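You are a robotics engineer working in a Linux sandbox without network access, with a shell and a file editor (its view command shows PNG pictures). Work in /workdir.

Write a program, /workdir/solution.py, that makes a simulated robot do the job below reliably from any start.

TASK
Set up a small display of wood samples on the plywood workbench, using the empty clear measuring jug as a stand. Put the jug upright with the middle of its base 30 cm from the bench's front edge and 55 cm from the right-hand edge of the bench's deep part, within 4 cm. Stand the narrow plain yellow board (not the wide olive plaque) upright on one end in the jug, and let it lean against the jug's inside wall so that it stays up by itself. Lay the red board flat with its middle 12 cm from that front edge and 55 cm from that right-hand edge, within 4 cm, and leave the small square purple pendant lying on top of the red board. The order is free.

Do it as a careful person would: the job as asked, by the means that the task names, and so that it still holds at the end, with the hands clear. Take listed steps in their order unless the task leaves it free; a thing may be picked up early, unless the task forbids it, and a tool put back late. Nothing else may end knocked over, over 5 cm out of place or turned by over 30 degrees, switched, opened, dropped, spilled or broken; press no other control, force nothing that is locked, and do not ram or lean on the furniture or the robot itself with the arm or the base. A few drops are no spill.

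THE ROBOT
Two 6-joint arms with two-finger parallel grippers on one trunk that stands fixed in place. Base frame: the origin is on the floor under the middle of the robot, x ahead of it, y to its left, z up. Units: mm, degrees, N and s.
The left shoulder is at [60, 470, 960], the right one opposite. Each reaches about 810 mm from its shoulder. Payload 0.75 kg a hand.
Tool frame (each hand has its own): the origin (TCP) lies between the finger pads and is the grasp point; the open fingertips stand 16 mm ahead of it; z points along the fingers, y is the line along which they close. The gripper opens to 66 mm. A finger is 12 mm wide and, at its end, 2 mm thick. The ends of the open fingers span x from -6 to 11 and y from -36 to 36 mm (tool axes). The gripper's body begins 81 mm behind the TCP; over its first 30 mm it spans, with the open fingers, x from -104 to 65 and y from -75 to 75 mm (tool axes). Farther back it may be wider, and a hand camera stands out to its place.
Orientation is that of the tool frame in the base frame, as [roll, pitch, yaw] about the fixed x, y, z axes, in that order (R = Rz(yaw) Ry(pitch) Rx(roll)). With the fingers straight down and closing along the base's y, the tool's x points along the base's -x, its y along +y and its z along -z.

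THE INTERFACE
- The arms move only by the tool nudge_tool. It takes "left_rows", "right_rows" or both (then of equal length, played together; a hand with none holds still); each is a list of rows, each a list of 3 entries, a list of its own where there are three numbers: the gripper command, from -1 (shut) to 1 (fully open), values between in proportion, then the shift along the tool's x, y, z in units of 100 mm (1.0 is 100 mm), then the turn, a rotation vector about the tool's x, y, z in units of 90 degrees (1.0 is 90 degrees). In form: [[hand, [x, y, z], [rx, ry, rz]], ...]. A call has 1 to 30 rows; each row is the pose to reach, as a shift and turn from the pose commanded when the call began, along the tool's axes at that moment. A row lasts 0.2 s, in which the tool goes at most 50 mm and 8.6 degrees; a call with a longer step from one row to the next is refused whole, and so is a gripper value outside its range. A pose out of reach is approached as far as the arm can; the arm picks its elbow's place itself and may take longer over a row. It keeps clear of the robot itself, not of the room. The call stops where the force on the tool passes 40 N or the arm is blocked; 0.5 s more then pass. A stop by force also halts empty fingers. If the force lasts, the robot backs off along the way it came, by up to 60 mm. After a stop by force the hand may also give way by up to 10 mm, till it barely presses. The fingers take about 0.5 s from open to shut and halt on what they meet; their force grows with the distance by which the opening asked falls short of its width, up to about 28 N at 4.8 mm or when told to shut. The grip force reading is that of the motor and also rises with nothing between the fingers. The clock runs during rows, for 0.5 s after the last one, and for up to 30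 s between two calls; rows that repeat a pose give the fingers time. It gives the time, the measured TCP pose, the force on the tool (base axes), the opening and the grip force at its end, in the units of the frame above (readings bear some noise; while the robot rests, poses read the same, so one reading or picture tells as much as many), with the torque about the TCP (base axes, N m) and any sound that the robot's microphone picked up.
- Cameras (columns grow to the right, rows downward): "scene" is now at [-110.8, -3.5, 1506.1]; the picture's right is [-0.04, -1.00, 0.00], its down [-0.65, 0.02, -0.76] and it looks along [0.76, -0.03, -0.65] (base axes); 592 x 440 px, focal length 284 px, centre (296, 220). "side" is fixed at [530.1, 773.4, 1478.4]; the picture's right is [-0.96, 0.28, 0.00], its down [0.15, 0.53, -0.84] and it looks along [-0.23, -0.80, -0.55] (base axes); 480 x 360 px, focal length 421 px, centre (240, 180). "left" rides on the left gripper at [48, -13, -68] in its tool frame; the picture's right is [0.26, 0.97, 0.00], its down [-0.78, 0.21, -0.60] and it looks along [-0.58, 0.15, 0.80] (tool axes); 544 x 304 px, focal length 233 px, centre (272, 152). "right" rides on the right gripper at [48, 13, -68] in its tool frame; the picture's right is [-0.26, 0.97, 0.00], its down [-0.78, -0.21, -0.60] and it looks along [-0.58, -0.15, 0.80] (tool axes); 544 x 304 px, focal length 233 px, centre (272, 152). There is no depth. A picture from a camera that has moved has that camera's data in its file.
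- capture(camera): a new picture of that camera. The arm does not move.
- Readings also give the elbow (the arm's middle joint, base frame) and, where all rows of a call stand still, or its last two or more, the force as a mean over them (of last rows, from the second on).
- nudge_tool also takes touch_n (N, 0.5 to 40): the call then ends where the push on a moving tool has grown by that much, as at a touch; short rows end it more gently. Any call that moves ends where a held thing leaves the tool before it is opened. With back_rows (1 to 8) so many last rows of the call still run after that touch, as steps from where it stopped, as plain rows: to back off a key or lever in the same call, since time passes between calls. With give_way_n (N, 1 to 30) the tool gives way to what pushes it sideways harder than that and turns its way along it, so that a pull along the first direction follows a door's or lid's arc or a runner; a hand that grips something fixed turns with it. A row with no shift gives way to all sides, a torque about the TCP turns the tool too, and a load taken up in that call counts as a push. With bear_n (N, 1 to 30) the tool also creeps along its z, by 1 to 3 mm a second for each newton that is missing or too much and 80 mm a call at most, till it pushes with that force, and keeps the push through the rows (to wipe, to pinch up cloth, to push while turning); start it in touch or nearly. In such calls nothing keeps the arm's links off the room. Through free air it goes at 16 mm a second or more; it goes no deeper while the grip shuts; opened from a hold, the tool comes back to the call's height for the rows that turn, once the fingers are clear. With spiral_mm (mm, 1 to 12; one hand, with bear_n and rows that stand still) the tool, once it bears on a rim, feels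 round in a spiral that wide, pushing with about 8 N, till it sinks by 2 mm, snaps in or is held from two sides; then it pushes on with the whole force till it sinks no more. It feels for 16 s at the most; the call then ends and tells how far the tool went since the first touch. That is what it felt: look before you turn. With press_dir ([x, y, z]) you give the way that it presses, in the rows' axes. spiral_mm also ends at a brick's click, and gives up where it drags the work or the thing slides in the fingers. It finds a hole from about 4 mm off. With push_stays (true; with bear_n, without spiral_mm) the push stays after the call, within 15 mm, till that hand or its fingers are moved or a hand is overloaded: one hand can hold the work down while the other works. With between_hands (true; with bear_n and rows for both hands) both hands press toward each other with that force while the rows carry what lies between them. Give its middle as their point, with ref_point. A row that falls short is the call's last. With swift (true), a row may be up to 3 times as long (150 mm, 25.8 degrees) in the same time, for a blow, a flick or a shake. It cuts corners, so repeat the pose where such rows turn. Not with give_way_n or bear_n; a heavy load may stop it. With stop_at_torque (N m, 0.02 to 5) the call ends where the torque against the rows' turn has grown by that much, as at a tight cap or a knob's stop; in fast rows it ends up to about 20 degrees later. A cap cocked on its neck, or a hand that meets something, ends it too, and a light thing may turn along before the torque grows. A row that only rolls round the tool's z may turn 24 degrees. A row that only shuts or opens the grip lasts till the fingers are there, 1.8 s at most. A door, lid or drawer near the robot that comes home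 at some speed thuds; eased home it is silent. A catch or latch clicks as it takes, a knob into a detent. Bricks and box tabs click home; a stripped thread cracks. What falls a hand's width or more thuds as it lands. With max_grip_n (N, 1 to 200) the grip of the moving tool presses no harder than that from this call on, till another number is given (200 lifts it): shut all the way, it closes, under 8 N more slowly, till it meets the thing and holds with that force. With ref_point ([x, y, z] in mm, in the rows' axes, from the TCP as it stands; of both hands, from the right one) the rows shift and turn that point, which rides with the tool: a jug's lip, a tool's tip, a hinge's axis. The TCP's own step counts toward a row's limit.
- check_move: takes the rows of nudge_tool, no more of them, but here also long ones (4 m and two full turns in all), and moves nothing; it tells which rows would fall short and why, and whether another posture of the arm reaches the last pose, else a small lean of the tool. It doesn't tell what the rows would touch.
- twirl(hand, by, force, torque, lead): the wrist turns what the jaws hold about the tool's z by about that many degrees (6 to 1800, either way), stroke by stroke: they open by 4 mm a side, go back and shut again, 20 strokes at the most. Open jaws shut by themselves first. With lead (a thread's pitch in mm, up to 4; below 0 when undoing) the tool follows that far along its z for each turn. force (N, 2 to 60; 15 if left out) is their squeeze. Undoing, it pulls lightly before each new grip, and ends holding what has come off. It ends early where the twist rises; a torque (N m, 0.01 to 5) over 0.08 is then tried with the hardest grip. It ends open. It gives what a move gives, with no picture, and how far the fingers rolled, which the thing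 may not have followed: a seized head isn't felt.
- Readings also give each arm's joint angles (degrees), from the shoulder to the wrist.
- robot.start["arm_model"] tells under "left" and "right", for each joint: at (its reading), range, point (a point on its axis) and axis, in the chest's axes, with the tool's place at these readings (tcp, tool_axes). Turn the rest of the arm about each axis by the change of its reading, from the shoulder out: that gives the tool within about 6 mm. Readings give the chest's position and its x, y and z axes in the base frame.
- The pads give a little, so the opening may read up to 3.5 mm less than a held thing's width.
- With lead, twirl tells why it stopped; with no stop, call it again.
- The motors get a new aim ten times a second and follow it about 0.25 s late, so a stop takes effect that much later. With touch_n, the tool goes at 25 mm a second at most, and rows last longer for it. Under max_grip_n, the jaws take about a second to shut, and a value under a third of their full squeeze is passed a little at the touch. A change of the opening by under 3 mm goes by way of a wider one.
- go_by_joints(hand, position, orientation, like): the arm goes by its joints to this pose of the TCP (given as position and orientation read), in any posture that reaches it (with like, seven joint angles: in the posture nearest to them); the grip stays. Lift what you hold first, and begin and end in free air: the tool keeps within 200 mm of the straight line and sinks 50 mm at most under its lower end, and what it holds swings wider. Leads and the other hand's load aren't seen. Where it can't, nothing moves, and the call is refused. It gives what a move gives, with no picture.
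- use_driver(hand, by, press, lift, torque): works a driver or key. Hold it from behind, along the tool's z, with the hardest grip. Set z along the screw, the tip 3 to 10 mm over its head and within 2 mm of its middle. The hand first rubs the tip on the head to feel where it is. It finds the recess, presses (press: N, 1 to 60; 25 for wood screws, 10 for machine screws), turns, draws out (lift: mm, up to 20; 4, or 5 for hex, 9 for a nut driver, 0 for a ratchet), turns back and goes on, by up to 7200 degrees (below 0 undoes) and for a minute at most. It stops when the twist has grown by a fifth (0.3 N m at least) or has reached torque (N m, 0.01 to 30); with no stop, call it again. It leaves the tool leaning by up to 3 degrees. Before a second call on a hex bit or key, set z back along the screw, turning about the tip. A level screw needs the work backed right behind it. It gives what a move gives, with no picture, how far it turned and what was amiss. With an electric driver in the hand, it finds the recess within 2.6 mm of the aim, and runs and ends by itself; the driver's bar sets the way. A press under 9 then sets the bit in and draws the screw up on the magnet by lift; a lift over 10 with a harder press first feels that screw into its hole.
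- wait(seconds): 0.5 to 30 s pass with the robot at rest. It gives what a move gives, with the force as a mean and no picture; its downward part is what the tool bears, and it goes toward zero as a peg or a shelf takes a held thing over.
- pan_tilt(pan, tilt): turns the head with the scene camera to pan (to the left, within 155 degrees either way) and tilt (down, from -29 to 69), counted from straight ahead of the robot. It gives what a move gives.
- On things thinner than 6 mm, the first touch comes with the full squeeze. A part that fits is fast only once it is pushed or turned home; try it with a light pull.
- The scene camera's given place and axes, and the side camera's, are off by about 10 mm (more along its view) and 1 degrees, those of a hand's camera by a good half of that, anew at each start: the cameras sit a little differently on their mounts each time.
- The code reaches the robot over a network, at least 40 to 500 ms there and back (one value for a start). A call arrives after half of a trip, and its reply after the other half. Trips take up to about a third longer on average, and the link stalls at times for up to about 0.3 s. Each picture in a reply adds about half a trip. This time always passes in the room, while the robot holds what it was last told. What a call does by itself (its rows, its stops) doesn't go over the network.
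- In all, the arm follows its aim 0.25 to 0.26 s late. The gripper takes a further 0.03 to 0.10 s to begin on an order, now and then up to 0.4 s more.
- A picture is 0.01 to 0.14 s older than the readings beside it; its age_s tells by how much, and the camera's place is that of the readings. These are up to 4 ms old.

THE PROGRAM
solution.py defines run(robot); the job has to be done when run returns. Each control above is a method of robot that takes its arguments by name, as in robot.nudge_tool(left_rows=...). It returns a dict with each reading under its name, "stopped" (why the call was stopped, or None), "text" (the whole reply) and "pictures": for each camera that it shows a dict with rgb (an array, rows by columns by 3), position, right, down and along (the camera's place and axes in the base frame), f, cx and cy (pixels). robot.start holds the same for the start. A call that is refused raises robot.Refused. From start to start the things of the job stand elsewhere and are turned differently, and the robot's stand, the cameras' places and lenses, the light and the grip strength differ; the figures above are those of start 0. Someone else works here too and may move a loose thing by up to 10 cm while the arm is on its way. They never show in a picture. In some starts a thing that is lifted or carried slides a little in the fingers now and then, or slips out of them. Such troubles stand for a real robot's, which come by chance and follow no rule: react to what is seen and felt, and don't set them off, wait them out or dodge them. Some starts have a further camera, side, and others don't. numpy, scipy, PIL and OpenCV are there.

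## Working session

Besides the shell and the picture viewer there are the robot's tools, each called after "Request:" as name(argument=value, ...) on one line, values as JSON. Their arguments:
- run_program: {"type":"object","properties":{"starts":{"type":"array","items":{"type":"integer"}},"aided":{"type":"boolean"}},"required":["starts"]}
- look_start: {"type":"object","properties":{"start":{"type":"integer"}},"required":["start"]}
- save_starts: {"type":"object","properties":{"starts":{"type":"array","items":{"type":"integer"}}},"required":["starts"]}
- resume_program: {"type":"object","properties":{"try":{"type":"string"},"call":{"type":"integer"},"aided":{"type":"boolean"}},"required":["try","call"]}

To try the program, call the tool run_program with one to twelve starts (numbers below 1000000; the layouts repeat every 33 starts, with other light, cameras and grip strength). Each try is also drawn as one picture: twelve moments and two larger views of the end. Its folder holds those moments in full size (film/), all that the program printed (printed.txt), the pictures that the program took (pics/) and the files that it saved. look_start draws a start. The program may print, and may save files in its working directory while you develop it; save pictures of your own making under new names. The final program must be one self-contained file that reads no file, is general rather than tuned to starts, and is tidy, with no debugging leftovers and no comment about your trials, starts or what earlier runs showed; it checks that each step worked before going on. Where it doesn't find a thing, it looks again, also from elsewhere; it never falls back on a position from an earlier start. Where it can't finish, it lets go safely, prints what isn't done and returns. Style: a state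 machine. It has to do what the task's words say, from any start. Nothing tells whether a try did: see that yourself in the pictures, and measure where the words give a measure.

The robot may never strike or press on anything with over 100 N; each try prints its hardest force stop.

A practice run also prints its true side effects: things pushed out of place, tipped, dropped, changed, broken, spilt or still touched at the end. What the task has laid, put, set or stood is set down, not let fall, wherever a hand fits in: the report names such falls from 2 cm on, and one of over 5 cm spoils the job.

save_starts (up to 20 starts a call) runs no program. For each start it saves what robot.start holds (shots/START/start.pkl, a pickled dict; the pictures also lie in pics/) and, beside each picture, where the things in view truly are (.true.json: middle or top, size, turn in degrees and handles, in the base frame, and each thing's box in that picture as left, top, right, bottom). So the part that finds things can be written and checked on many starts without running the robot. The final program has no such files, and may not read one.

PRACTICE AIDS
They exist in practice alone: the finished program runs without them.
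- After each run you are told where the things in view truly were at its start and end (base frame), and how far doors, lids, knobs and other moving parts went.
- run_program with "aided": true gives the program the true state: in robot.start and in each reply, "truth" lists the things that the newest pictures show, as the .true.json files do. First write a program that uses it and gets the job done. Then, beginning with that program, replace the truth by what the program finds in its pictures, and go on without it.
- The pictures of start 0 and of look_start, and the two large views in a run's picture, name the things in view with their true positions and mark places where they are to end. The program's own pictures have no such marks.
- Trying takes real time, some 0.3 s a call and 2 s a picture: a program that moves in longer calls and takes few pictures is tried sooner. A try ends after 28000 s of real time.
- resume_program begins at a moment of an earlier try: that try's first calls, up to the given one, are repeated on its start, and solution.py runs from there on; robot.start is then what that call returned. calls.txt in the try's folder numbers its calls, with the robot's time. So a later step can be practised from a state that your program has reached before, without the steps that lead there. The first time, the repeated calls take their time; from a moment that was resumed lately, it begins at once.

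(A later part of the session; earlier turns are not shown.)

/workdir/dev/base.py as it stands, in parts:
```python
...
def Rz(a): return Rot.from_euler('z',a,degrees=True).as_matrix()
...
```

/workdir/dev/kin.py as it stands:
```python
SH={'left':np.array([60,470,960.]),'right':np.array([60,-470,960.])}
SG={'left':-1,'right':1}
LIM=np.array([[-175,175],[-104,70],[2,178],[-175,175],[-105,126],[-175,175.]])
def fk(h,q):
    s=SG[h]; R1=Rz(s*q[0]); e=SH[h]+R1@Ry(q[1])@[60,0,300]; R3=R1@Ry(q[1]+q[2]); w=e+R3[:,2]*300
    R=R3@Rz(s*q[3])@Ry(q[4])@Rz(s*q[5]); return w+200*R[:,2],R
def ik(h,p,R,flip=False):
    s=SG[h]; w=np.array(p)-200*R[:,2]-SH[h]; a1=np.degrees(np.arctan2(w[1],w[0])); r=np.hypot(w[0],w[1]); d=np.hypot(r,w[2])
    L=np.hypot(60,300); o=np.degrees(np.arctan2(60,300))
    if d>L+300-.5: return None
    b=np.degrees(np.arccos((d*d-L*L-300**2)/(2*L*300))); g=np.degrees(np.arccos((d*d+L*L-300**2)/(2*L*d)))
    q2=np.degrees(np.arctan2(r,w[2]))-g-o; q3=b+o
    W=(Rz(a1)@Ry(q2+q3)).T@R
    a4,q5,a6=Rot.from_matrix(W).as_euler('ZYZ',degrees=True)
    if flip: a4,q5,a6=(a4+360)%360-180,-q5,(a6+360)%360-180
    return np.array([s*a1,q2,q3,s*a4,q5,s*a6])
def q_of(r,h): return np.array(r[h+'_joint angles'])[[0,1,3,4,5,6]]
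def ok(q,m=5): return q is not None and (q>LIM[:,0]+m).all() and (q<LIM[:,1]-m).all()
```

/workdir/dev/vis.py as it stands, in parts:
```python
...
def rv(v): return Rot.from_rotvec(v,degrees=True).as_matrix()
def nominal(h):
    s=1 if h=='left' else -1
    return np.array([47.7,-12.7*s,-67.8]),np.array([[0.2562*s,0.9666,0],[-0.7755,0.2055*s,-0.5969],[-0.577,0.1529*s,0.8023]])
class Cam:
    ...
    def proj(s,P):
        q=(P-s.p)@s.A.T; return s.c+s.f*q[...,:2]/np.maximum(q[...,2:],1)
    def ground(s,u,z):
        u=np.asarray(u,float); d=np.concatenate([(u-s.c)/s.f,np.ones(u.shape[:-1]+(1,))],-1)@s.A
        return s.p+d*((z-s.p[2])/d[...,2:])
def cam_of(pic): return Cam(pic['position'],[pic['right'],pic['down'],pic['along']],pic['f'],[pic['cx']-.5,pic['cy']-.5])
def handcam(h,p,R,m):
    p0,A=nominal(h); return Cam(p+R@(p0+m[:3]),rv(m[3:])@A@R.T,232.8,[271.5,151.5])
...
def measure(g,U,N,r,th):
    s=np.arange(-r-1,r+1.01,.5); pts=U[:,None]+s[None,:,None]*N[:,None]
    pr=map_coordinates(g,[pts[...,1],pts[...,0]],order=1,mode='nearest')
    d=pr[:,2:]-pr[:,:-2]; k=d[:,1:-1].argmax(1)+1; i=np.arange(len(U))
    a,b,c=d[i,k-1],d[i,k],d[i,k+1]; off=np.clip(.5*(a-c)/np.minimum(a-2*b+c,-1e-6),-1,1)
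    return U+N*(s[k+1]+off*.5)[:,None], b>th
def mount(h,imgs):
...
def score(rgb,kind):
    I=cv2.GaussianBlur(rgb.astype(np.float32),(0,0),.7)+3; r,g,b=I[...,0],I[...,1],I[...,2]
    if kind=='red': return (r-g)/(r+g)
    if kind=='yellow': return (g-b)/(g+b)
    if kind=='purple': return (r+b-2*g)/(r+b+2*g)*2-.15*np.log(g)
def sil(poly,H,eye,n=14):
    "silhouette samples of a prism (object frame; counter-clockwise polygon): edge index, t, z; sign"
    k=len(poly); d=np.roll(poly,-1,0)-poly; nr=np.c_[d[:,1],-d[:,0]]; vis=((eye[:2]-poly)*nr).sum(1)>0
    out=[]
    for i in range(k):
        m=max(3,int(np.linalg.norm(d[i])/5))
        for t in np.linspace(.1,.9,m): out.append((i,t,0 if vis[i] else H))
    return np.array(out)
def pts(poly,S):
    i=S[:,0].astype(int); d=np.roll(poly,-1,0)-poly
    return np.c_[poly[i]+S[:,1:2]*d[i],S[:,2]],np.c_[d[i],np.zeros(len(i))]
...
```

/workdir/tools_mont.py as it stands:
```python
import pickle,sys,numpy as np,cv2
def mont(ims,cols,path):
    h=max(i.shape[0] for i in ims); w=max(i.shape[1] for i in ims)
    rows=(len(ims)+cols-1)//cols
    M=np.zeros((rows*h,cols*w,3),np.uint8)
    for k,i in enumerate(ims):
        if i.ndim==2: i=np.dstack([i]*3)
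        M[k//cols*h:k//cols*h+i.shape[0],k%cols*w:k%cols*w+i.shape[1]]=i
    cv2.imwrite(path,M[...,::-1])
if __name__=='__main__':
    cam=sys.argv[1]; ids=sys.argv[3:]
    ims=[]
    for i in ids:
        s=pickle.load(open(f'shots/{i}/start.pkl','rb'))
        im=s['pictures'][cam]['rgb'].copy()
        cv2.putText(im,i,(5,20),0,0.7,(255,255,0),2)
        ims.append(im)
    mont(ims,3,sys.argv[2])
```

View /workdir/v/a.png

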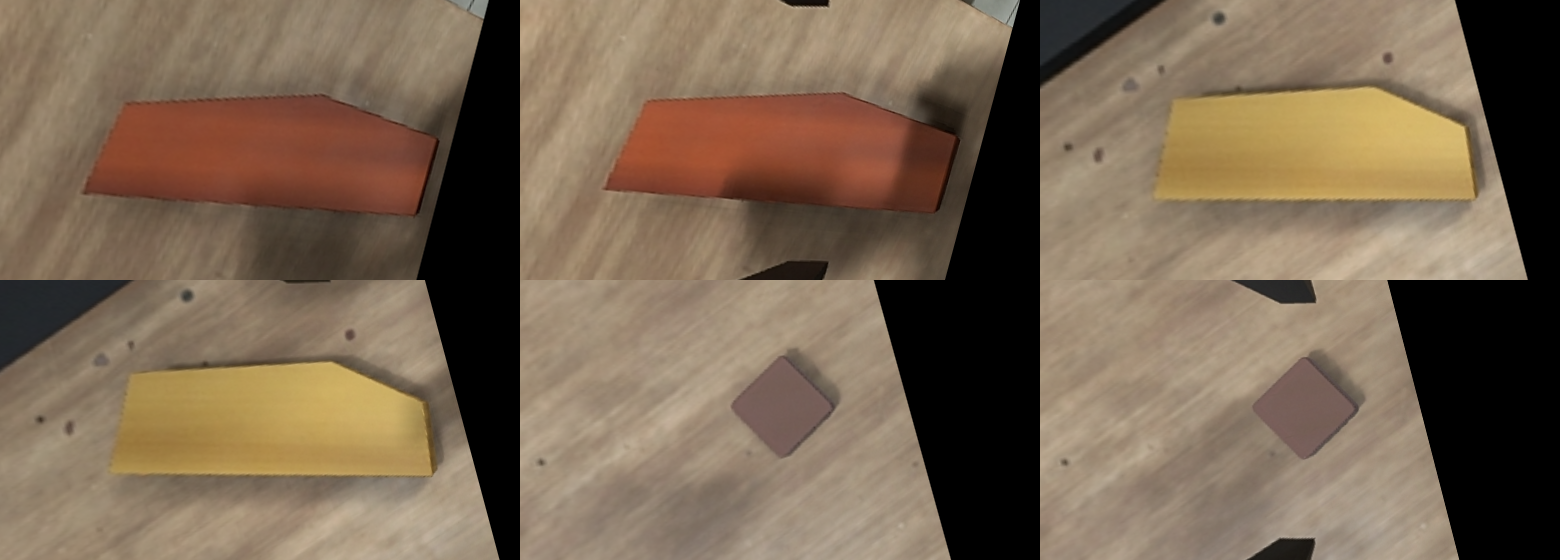

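```bash
cd /workdir; cat > dev/an3.py <<'E'
exec(open('dev/base.py').read()); exec(open('dev/kin.py').read()); exec(open('dev/vis.py').read())
def shape(kind,x):
    if kind=='red': return np.array([[-90,-30],[x[0],-30],[90,x[1]],[x[2],30],[x[3],x[4]]],float)
    return np.array([[-80,-28],[80,-28],[x[0],x[1]],[x[2],28],[x[3],x[4]]],float)
X={'red':np.array([80,8,32,-72,19.]),'yellow':np.array([75,9,29,-70,22.])}
HH={'red':16,'yellow':19}; TH={'red':.25,'yellow':.25}
data=[]
for st in (0,1,11):
    L=pickle.load(open(f'runs/003_start{st}/log.pkl','rb'))
    T={t['name'].split()[0]:t for t in __import__('json').load(open(f'shots/{st}/pics/000_scene.true.json'))['things']}
    for h in ('left','right'):
        caps=[r for tag,r in L if isinstance(tag,str) and tag.startswith('cap '+h)]
        m=mount(h,[r['pictures'][h]['rgb'] for r in caps]); print(st,h,m)
        for r in caps:
            pic=r['pictures'][h]; c=cam_of(pic); p0,A=nominal(h); R=c.A.T@A; U_,_,V_=np.linalg.svd(R); R=U_@V_; p=c.p-R@p0
            d=dict(st=st,h=h,m=m,p=p,R=R,rgb=pic['rgb'],T=T,e=np.zeros(6),kinds=[],S={})
            d['free']=cv2.erode((cv2.GaussianBlur(pic['rgb'][...,0],(0,0),1)>62).astype(np.uint8),np.ones((9,9)),borderValue=0)
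            data.append(d)
def cam(d,e): return handcam(d['h'],d['p']+e[:3],rv(e[3:])@d['R'],d['m'])
def world(d,k,P,vec=False):
    t=d['T'][k]; return P@Rz(t['yaw']).T+(0 if vec else np.r_[t['centre'][:2],900])
def local(d,k,P):
    t=d['T'][k]; return (P-np.r_[t['centre'][:2],900])@Rz(t['yaw'])
def inside(d,U): 
    o=(U[:,0]>3)&(U[:,0]<540)&(U[:,1]>3)&(U[:,1]<300); V=np.clip(U,0,[543,303]).astype(int); return o&(d['free'][V[:,1],V[:,0]]>0)
def observe(d,r):
    c=cam(d,d['e']); d['obs']={}
    for k in d['kinds']:
        poly=shape(k,X[k]); S=sil(poly,HH[k],local(d,k,c.p)); P,D=pts(poly,S); U=c.proj(world(d,k,P)); t=c.proj(world(d,k,P+.01*D))-U
        N=np.c_[-t[:,1],t[:,0]]/np.linalg.norm(t,axis=1)[:,None]
        if ((U-U.mean(0))*N).sum()<0: N=-N
        O,g=measure(-d['S'][k],U,N,r,.02); g&=inside(d,O)
        d['obs'][k]=(S[g],O[g],N[g])
def resid(d,e,X):
    c=cam(d,e); return np.concatenate([((c.proj(world(d,k,pts(shape(k,X[k]),S)[0]))-O)*N).sum(1) for k,(S,O,N) in d['obs'].items()])
def fit(d,r):
    observe(d,r); d['e']=least_squares(lambda e:np.r_[resid(d,e,X),e[:3]/20*.5,e[3:]/5*.5],d['e'],loss='cauchy',f_scale=r/6).x
for d in data:
    c=cam(d,d['e']); best=None
    for k in X:
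        d['S'][k]=score(d['rgb'],k)
        P=world(d,k,np.c_[shape(k,X[k]),np.full(5,HH[k])]); U=c.proj(P)
        if inside(d,U).sum()>=4 and np.linalg.norm(P.mean(0)-c.p)<480: d['kinds'].append(k)
    if not d['kinds']: continue
    for a in np.arange(-6,6.1,1.):
      for b in np.arange(-6,6.1,1.):
        e=np.r_[0,0,0,a,b,0]; c=cam(d,e); sc=0
        for k in d['kinds']:
            poly=shape(k,X[k]); P=np.c_[np.r_[poly*.8,(poly+np.roll(poly,1,0))*.4],np.full(10,HH[k])]; U=np.clip(c.proj(world(d,k,P)),0,[543,303]).astype(int); sc+=np.minimum(d['S'][k][U[:,1],U[:,0]],.35).sum()
        if best is None or sc>best[0]: best=(sc,e)
    d['e']=best[1]
    for r in (10,6,3): fit(d,r)
data=[d for d in data if d['kinds']]
for it in range(4):
    good=[d for d in data if np.median(abs(resid(d,d['e'],X)))<(1 if it<1 else .4)]
    # Gauss-Newton with the per-picture poses eliminated
    Hs=np.zeros((10,10)); gs=np.zeros(10); x=np.r_[X['red'],X['yellow']]; mk=lambda x:{'red':x[:5],'yellow':x[5:]}
    for d in good:
        r0=resid(d,d['e'],X); w=1/np.sqrt(1+(r0/.5)**2)
        Jx=np.array([(resid(d,d['e'],mk(x+.01*v))-r0)/.01 for v in np.eye(10)]).T*w[:,None]; Je=np.array([(resid(d,d['e']+.01*v,X)-r0)/.01 for v in np.eye(6)]).T*w[:,None]
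        Pj=np.eye(len(r0))-Je@np.linalg.solve(Je.T@Je+np.diag([.025**2]*3+[.1**2]*3),Je.T); Hs+=Jx.T@Pj@Jx; gs+=Jx.T@Pj@(r0*w)
    X=mk(x-np.linalg.solve(Hs,gs)); print(len(good),X)
    for d in data: fit(d,3)
out=[]
for d in data:
    r=resid(d,d['e'],X); q=ik(d['h'],d['p'],d['R'])
    az=np.degrees(np.arctan2(*(d['p']-SH[d['h']])[1::-1])); B=Rz(az)
    print(d['st'],d['h'][0],len(d['kinds']),len(r),'%.2f'%np.median(abs(r)),'q',q.round().astype(int),'dp(rad,tan,z)',(B.T@d['e'][:3]).round(1),'rot',(B.T@d['e'][3:]).round(1))
    out.append((d['st'],d['h'],q,d['e'],len(d['kinds']),np.median(abs(r))))
pickle.dump(out,open('dev/err.pkl','wb'))
E
time python3 dev/an3.py
```

```text
0 left [-4.13  6.12  7.01  0.02  0.37  0.01]
0 right [ 5.66 -4.06 -3.02 -0.13  0.02  0.12]
1 left [ 8.64 -9.16 -3.    0.24  0.37  0.82]
1 right [ 1.68 -0.16  2.28 -0.05  0.11  0.05]
11 left [ 0.71 -0.25 -1.47  0.49  0.06 -0.76]
11 right [ 0.82 -3.44  3.32  0.34  0.16 -0.45]
60 {'red': array([ 80.55,   9.92,  28.7 , -70.79,  18.08]), 'yellow': array([ 75.4 ,   8.17,  29.26, -70.15,  22.26])}
59 {'red': array([ 80.96,  10.86,  27.47, -70.28,  18.32]), 'yellow': array([ 75.54,   7.78,  29.22, -70.31,  22.34])}
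60 {'red': array([ 81.13,  11.05,  26.5 , -70.29,  17.99]), 'yellow': array([ 75.58,   7.65,  29.11, -70.5 ,  22.4 ])}
60 {'red': array([ 81.32,  11.09,  26.27, -70.1 ,  17.97]), 'yellow': array([ 75.69,   7.52,  29.15, -70.58,  22.48])}
0 l 1 78 0.20 q [ 55  15  62   0 101  12] dp(rad,tan,z) [20.1 15.2  7.8] rot [-5.2  7.  -0.5]
0 l 1 78 0.17 q [ 45  -9 105  10  62 -45] dp(rad,tan,z) [-6.3 -4.3  4.6] rot [-0.1 -0.3  0.8]
0 l 1 68 0.20 q [ 50  27  44   0 109 -66] dp(rad,tan,z) [12.3  7.2 -6.1] rot [-4.6  4.7 -0.2]
0 l 1 78 0.19 q [ 51  25  42   0 116 -30] dp(rad,tan,z) [-1.1 -8.   2.2] rot [0.5 0.8 0.5]
0 l 1 78 0.16 q [ 58  26  49   0 108  46] dp(rad,tan,z) [-43.   -7.1 -12.4] rot [  2.3 -13.1  -1.3]
0 l 1 65 0.14 q [  52   35   38    0  108 -126] dp(rad,tan,z) [-0.8  1.8  3.2] rot [-1.5  1.4 -0.1]
0 l 1 74 0.06 q [ 50  30  42   0 111 -70] dp(rad,tan,z) [-27.   13.7  -2.8] rot [-2.5 -1.   0.7]
0 l 1 74 0.16 q [ 50  29  39   0 114 -65] dp(rad,tan,z) [  2.   22.4 -11.3] rot [-8.1  1.4 -1. ]
0 l 1 78 0.22 q [ 51  26  48   0 109 -44] dp(rad,tan,z) [-13.2 -10.9   1.4] rot [ 1.7 -3.   0.7]
0 l 1 78 0.22 q [ 53  11  70  -3  93 -42] dp(rad,tan,z) [ -4.5 -13.8   4.1] rot [2.  0.2 1.1]
0 r 1 74 0.06 q [ 36 -36 120   2  76  24] dp(rad,tan,z) [  6.8 -12.3  11.6] rot [1.4 1.8 4.3]
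0 r 1 66 0.20 q [70  5 83 -9 70 27] dp(rad,tan,z) [ 2.1 13.5 -5.3] rot [-6.3  0.5  2. ]
0 r 1 68 0.18 q [ 54   9  82  12  66 -29] dp(rad,tan,z) [ 5.5 -0.7  3.3] rot [-2.1  1.   2.3]
0 r 1 68 0.19 q [69 28 53 -8 86 35] dp(rad,tan,z) [-10.5  -3.7  -0.9] rot [ 0.3 -2.4  2.6]
1 l 2 153 0.24 q [61 30 48  5 84  4] dp(rad,tan,z) [-3.6  0.4  4.5] rot [-2.8 -1.8  2.5]
1 l 1 71 0.18 q [63 25 54  0 84 -2] dp(rad,tan,z) [-1.8  1.   6.6] rot [-3.  -1.1  2.4]
1 l 1 71 0.17 q [70 24 61 -9 75 16] dp(rad,tan,z) [-0.5 -6.5  2.8] rot [-1.3 -1.9  3.4]
1 l 1 67 0.15 q [ 57  24  54   7  85 -29] dp(rad,tan,z) [-2.8  2.7  6.4] rot [-3.2 -0.8  2.3]
1 l 2 145 0.30 q [60 25 58  7 76 10] dp(rad,tan,z) [-3.8 -0.3  5.8] rot [-2.7 -1.6  2.4]
1 l 1 74 0.23 q [64 18 63 -1 78 -7] dp(rad,tan,z) [-0.8  4.9  8.6] rot [-3.6 -0.6  1.6]
1 l 1 64 0.25 q [66 36 31  0 97 30] dp(rad,tan,z) [-2.4 -5.1  2.4] rot [-1.2 -1.9  3.3]
1 l 1 71 0.16 q [ 75  36  42 -14  86  60] dp(rad,tan,z) [ 3.  -3.3  0.2] rot [-0.4 -1.1  2.7]
1 l 1 67 0.22 q [65 24 54  0 85 17] dp(rad,tan,z) [-1.8 -4.6  4.3] rot [-1.7 -1.6  3.3]
1 l 1 65 0.14 q [63  6 91  2 53  1] dp(rad,tan,z) [-4.7 -2.9  6.9] rot [-2.7 -1.4  2.9]
1 l 1 74 0.15 q [64  6 88 -1 57 -1] dp(rad,tan,z) [-3.5 -3.7  7.5] rot [-2.5 -1.2  3. ]
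1 l 2 95 0.29 q [ 55  30  50  12  81 -46] dp(rad,tan,z) [-4.7  3.5  3.5] rot [-3.8 -1.6  2.3]
1 l 2 146 0.31 q [62 21 68  3 68  3] dp(rad,tan,z) [-2.9  0.2  5.5] rot [-3.  -1.7  2.5]
1 l 2 122 0.26 q [ 58  14  77   6  63 -41] dp(rad,tan,z) [-4.7  2.2  5.5] rot [-3.5 -1.3  2.1]
1 r 1 69 0.10 q [ 36  -6  95 -12  67  49] dp(rad,tan,z) [-16.4  -0.5   7.4] rot [-0.9  0.4  4.3]
1 r 1 46 0.15 q [ 32 -28 123  23  59 -25] dp(rad,tan,z) [-15.8   2.3  -2.7] rot [ 0.6 -3.2  1.3]
1 r 1 50 0.19 q [ 46  20  56   0 105 -73] dp(rad,tan,z) [ 5.8 15.7  3.5] rot [-2.9  2.9  2.4]
1 r 1 52 0.23 q [ 47  18  57   0 107 -44] dp(rad,tan,z) [19.9 33.2  5.5] rot [-7.4  6.6  2.4]
1 r 1 58 0.18 q [ 45  20  51   0 110 -70] dp(rad,tan,z) [-3.9  1.   3.5] rot [1.3 0.1 3.1]
1 r 1 71 0.20 q [ 55  18  53   0 111  50] dp(rad,tan,z) [ -2.7   8.5 -10.8] rot [-2.1 -0.5  3.2]
1 r 1 44 0.11 q [ 55  24  50   0 107  99] dp(rad,tan,z) [3.3 0.6 1.1] rot [0.7 1.7 3.1]
1 r 1 66 0.14 q [ 33  -5  89  12  86 -63] dp(rad,tan,z) [ -7.1 -15.5 -13.6] rot [ 5.6 -3.2  3.8]
11 l 1 49 0.20 q [ 57  28  53   8  86 -35] dp(rad,tan,z) [-1.5 -5.6  4.3] rot [-0.3 -3.9  1. ]
11 l 2 85 0.17 q [61 20 67  5 76  3] dp(rad,tan,z) [ 7.  -5.1  7.2] rot [-0.7 -2.1  0.9]
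11 l 1 43 0.11 q [ 56  27  54   9  85 -40] dp(rad,tan,z) [ 3.4 -1.3  5.1] rot [-1.6 -2.4  0.5]
11 l 1 42 0.14 q [ 71  15  76 -10  70  17] dp(rad,tan,z) [-27.1  10.9   8.6] rot [-3.3 -4.5 -2. ]
11 l 2 91 0.18 q [ 56  13  70   8  79 -31] dp(rad,tan,z) [ 4.2 -1.6  8.4] rot [-1.2 -1.7  0.6]
11 l 2 86 0.16 q [ 59  23  49   4  94 -32] dp(rad,tan,z) [ 5.  -1.3  6.6] rot [-1.5 -1.8  0.6]
11 l 1 49 0.14 q [65 29 49  0 89 22] dp(rad,tan,z) [ 3.5 -9.9  5.1] rot [ 0.6 -3.2  1.5]
11 l 2 83 0.14 q [63  7 86  2 62 -6] dp(rad,tan,z) [ 7.  -6.1  8.3] rot [-0.8 -2.   0.6]
11 l 2 92 0.15 q [ 61  17  62   2  84 -16] dp(rad,tan,z) [ 5.9 -4.1  6.6] rot [-1.1 -2.   0.8]
11 l 2 112 0.23 q [66 21 57 -1 87 20] dp(rad,tan,z) [ 6.1 -4.5  9.1] rot [-1.  -2.1  1. ]
11 l 2 85 0.13 q [58 18 72 10 72 -6] dp(rad,tan,z) [ 6.8 -4.6  6.5] rot [-0.6 -2.   0.9]
11 l 1 46 0.11 q [ 62  -4 101   4  51   2] dp(rad,tan,z) [ 7.6 -0.1 13.6] rot [-1.6 -1.1 -0.3]
11 l 2 70 0.15 q [ 55  19  65   9  78 -54] dp(rad,tan,z) [ 4.1 -2.6  6.5] rot [-1.2 -1.8  0.8]
11 l 2 86 0.17 q [ 62  22  61   2  80 -25] dp(rad,tan,z) [ 6.2 -4.7  6.7] rot [-1.1 -1.9  0.6]
11 r 1 78 0.13 q [  25   21   59    0  101 -117] dp(rad,tan,z) [12.9 -5.  -2.7] rot [-3.  -0.7  0.8]
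11 r 1 47 0.10 q [ 55  16  57   0 107  -4] dp(rad,tan,z) [ 15.4   7.9 -10.2] rot [-6.6 -1.5  0.2]
11 r 1 47 0.15 q [ 58  20  61   0 100  48] dp(rad,tan,z) [ 2.1 -3.8 -1.8] rot [-3.2 -3.7  1.2]
11 r 1 47 0.13 q [62 11 70 -2 94 69] dp(rad,tan,z) [ 4.4  1.8 -0.4] rot [-5.1 -2.5  1.2]
11 r 1 74 0.09 q [ 51  24  44   0 113 -66] dp(rad,tan,z) [16.5 12.4  2.3] rot [-6.6  0.6  0.2]
11 r 1 64 0.09 q [33  3 80 -1 93 35] dp(rad,tan,z) [ 15.9 -15.   10.1] rot [0.4 0.5 1.5]
11 r 1 72 0.14 q [ 52  25  52   0 104 -89] dp(rad,tan,z) [ 11.4 -11.   -1.1] rot [ 0.  -0.1  0.6]
11 r 1 49 0.14 q [ 58  20  56   0 106  29] dp(rad,tan,z) [ 13.1  -1.9 -16.1] rot [-5.5 -2.8  0.8]
11 r 1 78 0.13 q [  24   21   52    0  107 -103] dp(rad,tan,z) [11.6 -6.4 -3.7] rot [-2.6 -0.9  0.1]
11 r 1 78 0.12 q [  23   26   43    0  112 -119] dp(rad,tan,z) [10.6 -6.9 -6.6] rot [-2.  -0.9 -0.4]
real	0m28.869s
user	0m25.536s
sys	0m2.398s
```

```bash
cd /workdir; cat >> dev/an3.py <<'E'
for d in data: d.pop('S'); d['med']=np.median(abs(resid(d,d['e'],X)))
pickle.dump(data,open('dev/data3.pkl','wb'))
E
sed -i 's/^data=\[d for d in data if d\[.kinds.\]\]/rest=[d for d in data if not d["kinds"]]; data=[d for d in data if d["kinds"]]/' dev/an3.py
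echo "
for d in rest: d.pop('S'); d['med']=9
pickle.dump(data+rest,open('dev/data3.pkl','wb'))" >> dev/an3.py
python3 dev/an3.py >/dev/null
cat > dev/map.py <<'E'
# bench map (offline ground truth only); bench frame: origin front right corner
RES=1.5
GX,GY=np.meshgrid(np.arange(6,700,RES),np.arange(6,1100,RES),indexing='ij')
def origin(T): w=T['workbench']; return np.array([w['top'][0]-360,w['top'][1]-647.5,900])
def prep(rgb):
    I=cv2.GaussianBlur(rgb.astype(np.float32),(0,0),1.2)+1; r,g,b=I[...,0],I[...,1],I[...,2]
    a=np.log(r/g); c=np.log(g/b); m=(r>70)&(r<252); ma,mc=np.median(a[m&(r>100)]),np.median(c[m&(r>100)])
    m&=(abs(a-ma)<.12)&(abs(c-mc)<.18)
    m=cv2.morphologyEx(m.astype(np.uint8),cv2.MORPH_CLOSE,np.ones((7,7)))
    return np.log(rgb.astype(np.float32).mean(2)+3),cv2.erode(m,np.ones((9,9)),borderValue=0)
def rect(pp,c,org,T,s1=1.,s2=4.):
    P=np.dstack([GX+org[0],GY+org[1],GX*0+900]); u=c.proj(P).astype(np.float32)
    g=cv2.remap(pp[0],u[...,0],u[...,1],cv2.INTER_LINEAR); m=cv2.remap(pp[1],u[...,0],u[...,1],cv2.INTER_NEAREST).astype(np.float32)
    D=np.linalg.norm(P-c.p,axis=2); m*=(D*D/(c.p[2]-900)/c.f<3.6)&((P-c.p)@c.A[2]>20)
    for k in ('purple','measuring'):
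        if k in T: m*=np.hypot(P[...,0]-T[k]['centre'][0],P[...,1]-T[k]['centre'][1])>(40 if k=='purple' else 70)
    B=lambda x,s:cv2.GaussianBlur(x,(0,0),s)
    f=B(g*m,s1)/(B(m,s1)+1e-4)-B(g*m,s2)/(B(m,s2)+1e-4); f*=m
    f/=np.sqrt(B(f*f,12)/(B(m,12)+1e-4))+.004
    return np.clip(f,-3,3),m
def align(pp,camf,e,org,T,M,W,blurs=(3,1.5,0,0),prior=None):
    for bl in blurs:
        f,m=rect(pp,camf(e),org,T); Mb=M
        if bl: f=cv2.GaussianBlur(f,(0,0),bl); Mb=cv2.GaussianBlur(M,(0,0),bl)
        i,j=np.nonzero((m>0)&(W>.3)); i,j=i[::3],j[::3]
        if len(i)<1500: return e,0,len(i)
        P=np.c_[GX[i,j]+org[0],GY[i,j]+org[1],np.full(len(i),900.)]; u=camf(e).proj(P); v=f[i,j]
        gx,gy=np.gradient(Mb)
        for it in range(12):
            G=lambda e:(camf(e).ground(u,900)[:,:2]-org[:2]-6)/RES
            g0=G(e); S=lambda A:map_coordinates(A,g0.T,order=1)
            mv=S(Mb); k=(mv*v).sum()/(mv*mv).sum(); k=max(k,.5); gr=np.c_[S(gx),S(gy)]*k
            J=np.array([((G(e+.01*x)-g0)/.01*gr).sum(1) for x in np.eye(6)]).T; r=k*mv-v; sd=r.std(); w=1/(1+(r/sd)**2)/sd**2/(10+bl*bl*10)
            Pr=np.diag([1/8.**2]*3+[1/2.**2]*3); e0=e*0 if prior is None else prior
            st=-np.linalg.solve(J.T@(J*w[:,None])+Pr,J.T@(r*w)+Pr@(e-e0)); e=e+st*1.5
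            if abs(st).max()<.01: break
    return e,np.corrcoef(mv,v)[0,1],len(i)
E
cat > dev/an4.py <<'E'
exec(open('dev/base.py').read()); exec(open('dev/kin.py').read()); exec(open('dev/vis.py').read()); exec(open('dev/map.py').read())
data=pickle.load(open('dev/data3.pkl','rb'))
for d in data: d['pp']=prep(d['rgb']); d['org']=origin(d['T']); d['ok']=False
camf=lambda d:(lambda e:handcam(d['h'],d['p']+e[:3],rv(e[3:])@d['R'],d['m']))
seed=[d for d in data if d['st']==11 and len(d['kinds'])==2][0]; seed['ok']=True
def build():
    S=np.zeros(GX.shape,np.float32); W=S.copy()
    for d in data:
        if d['ok']: d['f'],d['w']=rect(d['pp'],camf(d)(d['e']),d['org'],d['T']); S+=d['f']*d['w']; W+=d['w']
    return S,W
for rnd in range(5):
    S,W=build()
    for d in data:
        if d is seed and rnd<2: continue
        s,w=(S-d['f']*d['w'],W-d['w']) if d['ok'] else (S,W)
        M=s/(w+.3); same=[o['e'] for o in data if o['ok'] and o['st']==d['st'] and o['h']==d['h']]
        inits=[d['e']] if d['ok'] else ([np.median(same,0)] if same else [])+[d['e']]
        for e0 in inits:
            e,c,n=align(d['pp'],camf(d),e0,d['org'],d['T'],M,w,blurs=(0,) if d['ok'] else (4,2,0),prior=e0)
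            if c>.5: d['e']=e; d['c']=c; d['new']=True; break
    for d in data: d['ok']=d['ok'] or d.get('new',False)
    print(rnd,sum(d['ok'] for d in data),flush=True)
S,W=build(); M=S/(W+.3); cv2.imwrite('v/a.png',np.clip(128+M*50,0,255).astype(np.uint8)[::-1,::-1])
for d in data:
    for k in ('pp','f','w'): d.pop(k,None)
pickle.dump((data,M,W),open('dev/data4.pkl','wb'))
E
time python3 dev/an4.py
```

```text
0 75
1 84
2 84
3 84
4 84
real	2m36.742s
user	2m21.775s
sys	0m17.610s
```

View /workdir/v/a.png

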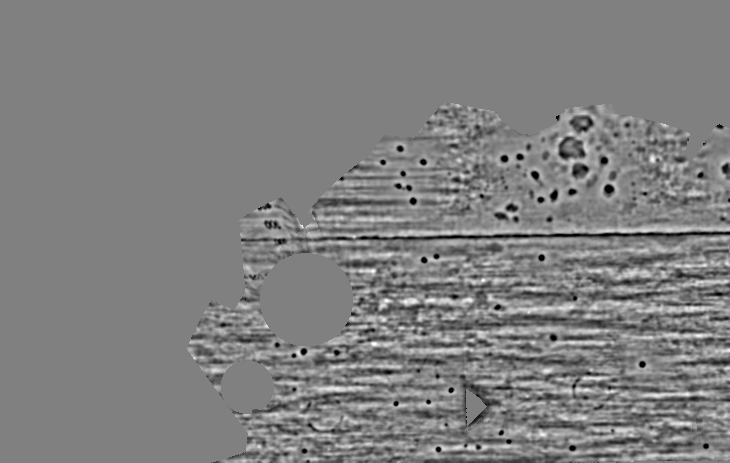

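```bash
cd /workdir; cat > dev/an5.py <<'E'
exec(open('dev/base.py').read()); exec(open('dev/kin.py').read()); exec(open('dev/vis.py').read()); exec(open('dev/map.py').read())
data,M,W=pickle.load(open('dev/data4.pkl','rb'))
def fk2(h,q,o,t):
    p,R=fk(h,q+o); return p+R@t[:3],R@rv(t[3:])
for st in (0,1,11):
  for h in ('left','right'):
    D=[d for d in data if d['st']==st and d['h']==h]
    Q=[ik(h,d['p'],d['R']) for d in D]
    if st==0 or (st==11 and h=='right'):
      for d,q in zip(D,Q):
        B=Rz(SG[h]*q[0]); print(st,h[0],'%.2f'%d['c'],'q',q.round().astype(int),'dp',(B.T@d['e'][:3]).round(1),'rot',(B.T@d['e'][3:]).round(1))
    def res(x):
        o=[]
        for d,q in zip(D,Q):
            p,R=fk2(h,q,x[:6],x[6:12]); o.append(np.r_[p+x[12:15]-d['p']-d['e'][:3],3*Rot.from_matrix(R@(rv(d['e'][3:])@d['R']).T).as_rotvec(degrees=True)])
        return np.r_[np.concatenate(o),x[:6]/3,x[6:9]/1.5,x[9:12]/.5,x[12:]/5]
    s=least_squares(res,np.zeros(15),loss='soft_l1'); r=s.fun[:6*len(D)].reshape(-1,6)
    print(st,h,'off',s.x[:6].round(1),'tool',s.x[6:12].round(1),'base',s.x[12:].round(1),'rms',(r.std(0)/[1,1,1,3,3,3]))
E
time python3 dev/an5.py
```

```text
0 l 0.92 q [ 55  15  62   0 101  12] dp [0.4 2.4 1.5] rot [-1.7  0.7  0.2]
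0 l 0.92 q [ 45  -9 105  10  62 -45] dp [ 1.2 -1.   0.7] rot [-1.5  0.6  0.3]
0 l 0.94 q [ 50  27  44   0 109 -66] dp [-0.1  0.6 -0.2] rot [-1.9  0.7  0.2]
0 l 0.94 q [ 51  25  42   0 116 -30] dp [ 0.4  1.9 -0.6] rot [-1.8  0.7  0.1]
0 l 0.93 q [ 58  26  49   0 108  46] dp [0.5 3.2 2.2] rot [-1.6  0.7  0.2]
0 l 0.86 q [  52   35   38    0  108 -126] dp [-2.2  0.3  1.7] rot [-1.3  0.9  0.3]
0 l 0.93 q [ 50  30  42   0 111 -70] dp [-0.4  0.4 -0.2] rot [-1.8  0.8  0.2]
0 l 0.94 q [ 50  29  39   0 114 -65] dp [-0.1  0.5 -0.5] rot [-1.8  0.8  0.1]
0 l 0.94 q [ 51  26  48   0 109 -44] dp [ 0.3  1.1 -0. ] rot [-1.8  0.7  0.2]
0 l 0.95 q [ 53  11  70  -3  93 -42] dp [ 0.5  0.4 -0.1] rot [-1.8  0.6  0.3]
0 l 0.93 q [ 50  32  35   0 114 -81] dp [-0.8  0.5 -0.1] rot [-1.8  0.9  0.2]
0 l 0.93 q [ 50  29  40   0 111 -75] dp [-0.4  0.6 -0.2] rot [-1.8  0.8  0.2]
0 l 0.91 q [ 50  31  40   0 110 -92] dp [-1.   0.3  0. ] rot [-1.7  0.9  0.2]
0 l 0.88 q [ 58  30  42   0 108  89] dp [-0.2  4.   2.1] rot [-1.5  0.9  0.2]
0 left off [-1.   0.  -0.2  1.6  1.  -0.3] tool [-1.6  0.2 -0.   0.1 -0.2  0. ] base [ 0.4 -2.3 -0.9] rms [0.37 0.34 0.95 0.1  0.12 0.13]
0 r 0.93 q [ 36 -36 120   2  76  24] dp [ 5.5 -7.6  0.7] rot [-1.3 -0.3  2.8]
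0 r 0.94 q [70  5 83 -9 70 27] dp [ 2.1 -3.3 -0.1] rot [-1.5  0.3  2.4]
0 r 0.90 q [ 54   9  82  12  66 -29] dp [ 3.6 -2.4 -1.8] rot [-1.3 -0.1  2.6]
0 r 0.91 q [69 28 53 -8 86 35] dp [ 2.4 -2.3 -0.4] rot [-1.2  0.4  2.3]
0 r 0.89 q [  30    1   86    0   94 -117] dp [ 4.5 -2.8 -0.6] rot [-0.8  0.2  2.6]
0 r 0.93 q [39 -3 94  0 91 54] dp [ 5.4 -6.4  0.8] rot [-0.8 -0.   2.8]
0 r 0.88 q [  31    0   90    0   91 -101] dp [ 5.3 -2.6 -0.6] rot [-0.7  0.3  2.8]
0 r 0.89 q [  30    0   87    0   94 -106] dp [ 5.5 -3.  -0.9] rot [-0.6  0.3  2.8]
0 r 0.93 q [38 -6 92  0 95 30] dp [ 6.2 -6.3  0.3] rot [-0.7 -0.   2.8]
0 r 0.88 q [39 -2 92  0 90 91] dp [ 4.4 -6.9  0.5] rot [-0.9 -0.   2.9]
0 r 0.88 q [ 30  -3  89   0  95 -66] dp [ 6.9 -3.  -0.9] rot [-0.5  0.2  2.7]
0 r 0.94 q [39 -4 92  0 94 48] dp [ 5.4 -6.8  0.8] rot [-0.7 -0.   2.8]
0 r 0.91 q [34 -5 95  0 92 -6] dp [ 6.9 -5.  -0.2] rot [-0.6 -0.1  2.9]
0 r 0.88 q [ 37   4  85   0  93 156] dp [ 3.2 -5.6 -0.3] rot [-1.1  0.3  2.7]
0 right off [ 0.9  0.6 -0.4 -0.8 -0.  -1.9] tool [-1.7 -0.2 -0.3 -0.1 -0.1 -0. ] base [ 6.2 -4.6  0.8] rms [0.24 0.41 0.64 0.08 0.07 0.12]
1 left off [-0.5 -0.3 -0.2  1.3 -0.4  2.8] tool [-0.5 -0.5 -0.3  0.2 -0.4 -0.1] base [-0.8 -0.6 -0.4] rms [0.39 0.24 0.76 0.08 0.08 0.08]
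1 right off [ 0.   0.2  0.6  1.4  0.3 -3.2] tool [-1.1 -0.3 -0.8 -0.  -0.2 -0.1] base [ 7.1 -2.4  3.5] rms [0.34 0.3  0.99 0.05 0.09 0.09]
11 left off [-0.1  0.2 -0.9  0.1 -1.3  0.8] tool [-0.5 -0.7 -0.   0.2 -0.3 -0. ] base [-5.5 -2.1  0.2] rms [0.53 0.26 0.73 0.07 0.1  0.04]
11 r 0.82 q [  25   21   59    0  101 -117] dp [ 7.6  2.7 -1.5] rot [-4.1 -1.3  0.6]
11 r 0.94 q [ 55  16  57   0 107  -4] dp [10.  -0.9 -0.3] rot [-3.6 -1.3 -0.1]
11 r 0.93 q [ 58  20  61   0 100  48] dp [ 8.4 -1.5 -0.7] rot [-4.  -1.5  0.4]
11 r 0.95 q [62 11 70 -2 94 69] dp [ 8.2 -2.3  0.6] rot [-4.  -1.6  0.4]
11 r 0.91 q [ 51  24  44   0 113 -66] dp [ 9.9  1.1 -1.5] rot [-3.3 -1.1 -0.4]
11 r 0.95 q [33  3 80 -1 93 35] dp [ 9.6 -3.5  1.7] rot [-3.8 -1.6  0.8]
11 r 0.83 q [ 52  25  52   0 104 -89] dp [ 8.4  1.1 -2.1] rot [-3.6 -1.1  0.2]
11 r 0.91 q [ 58  20  56   0 106  29] dp [ 9.3 -1.  -0.7] rot [-3.9 -1.5  0.1]
11 r 0.83 q [  24   21   52    0  107 -103] dp [ 8.7  2.9 -2.3] rot [-3.8 -1.2  0.1]
11 r 0.85 q [  23   26   43    0  112 -119] dp [ 8.5  4.1 -1.6] rot [-3.9 -1.2 -0.1]
11 r 0.94 q [31 15 72  0 96 54] dp [ 8.8 -2.7 -0.4] rot [-4.1 -1.6  1. ]
11 r 0.92 q [ 27   9  64   0 108 -13] dp [11.2 -1.7  1.1] rot [-3.5 -1.3  0.1]
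11 r 0.92 q [ 52  21  56   0 106 -37] dp [ 9.1  0.1 -1.3] rot [-3.6 -1.4  0.2]
11 r 0.92 q [ 30  11  63   0 108  14] dp [11.4 -1.6  0.9] rot [-3.7 -1.3  0.1]
11 right off [ 1.9  0.7 -0.5 -4.  -1.4  0.7] tool [-1.6 -0.7 -0.2 -0.2 -0.1  0. ] base [ 1.2 -0.4  1.4] rms [0.55 0.56 0.67 0.08 0.13 0.12]
real	0m7.745s
user	0m7.663s
sys	0m0.217s
```

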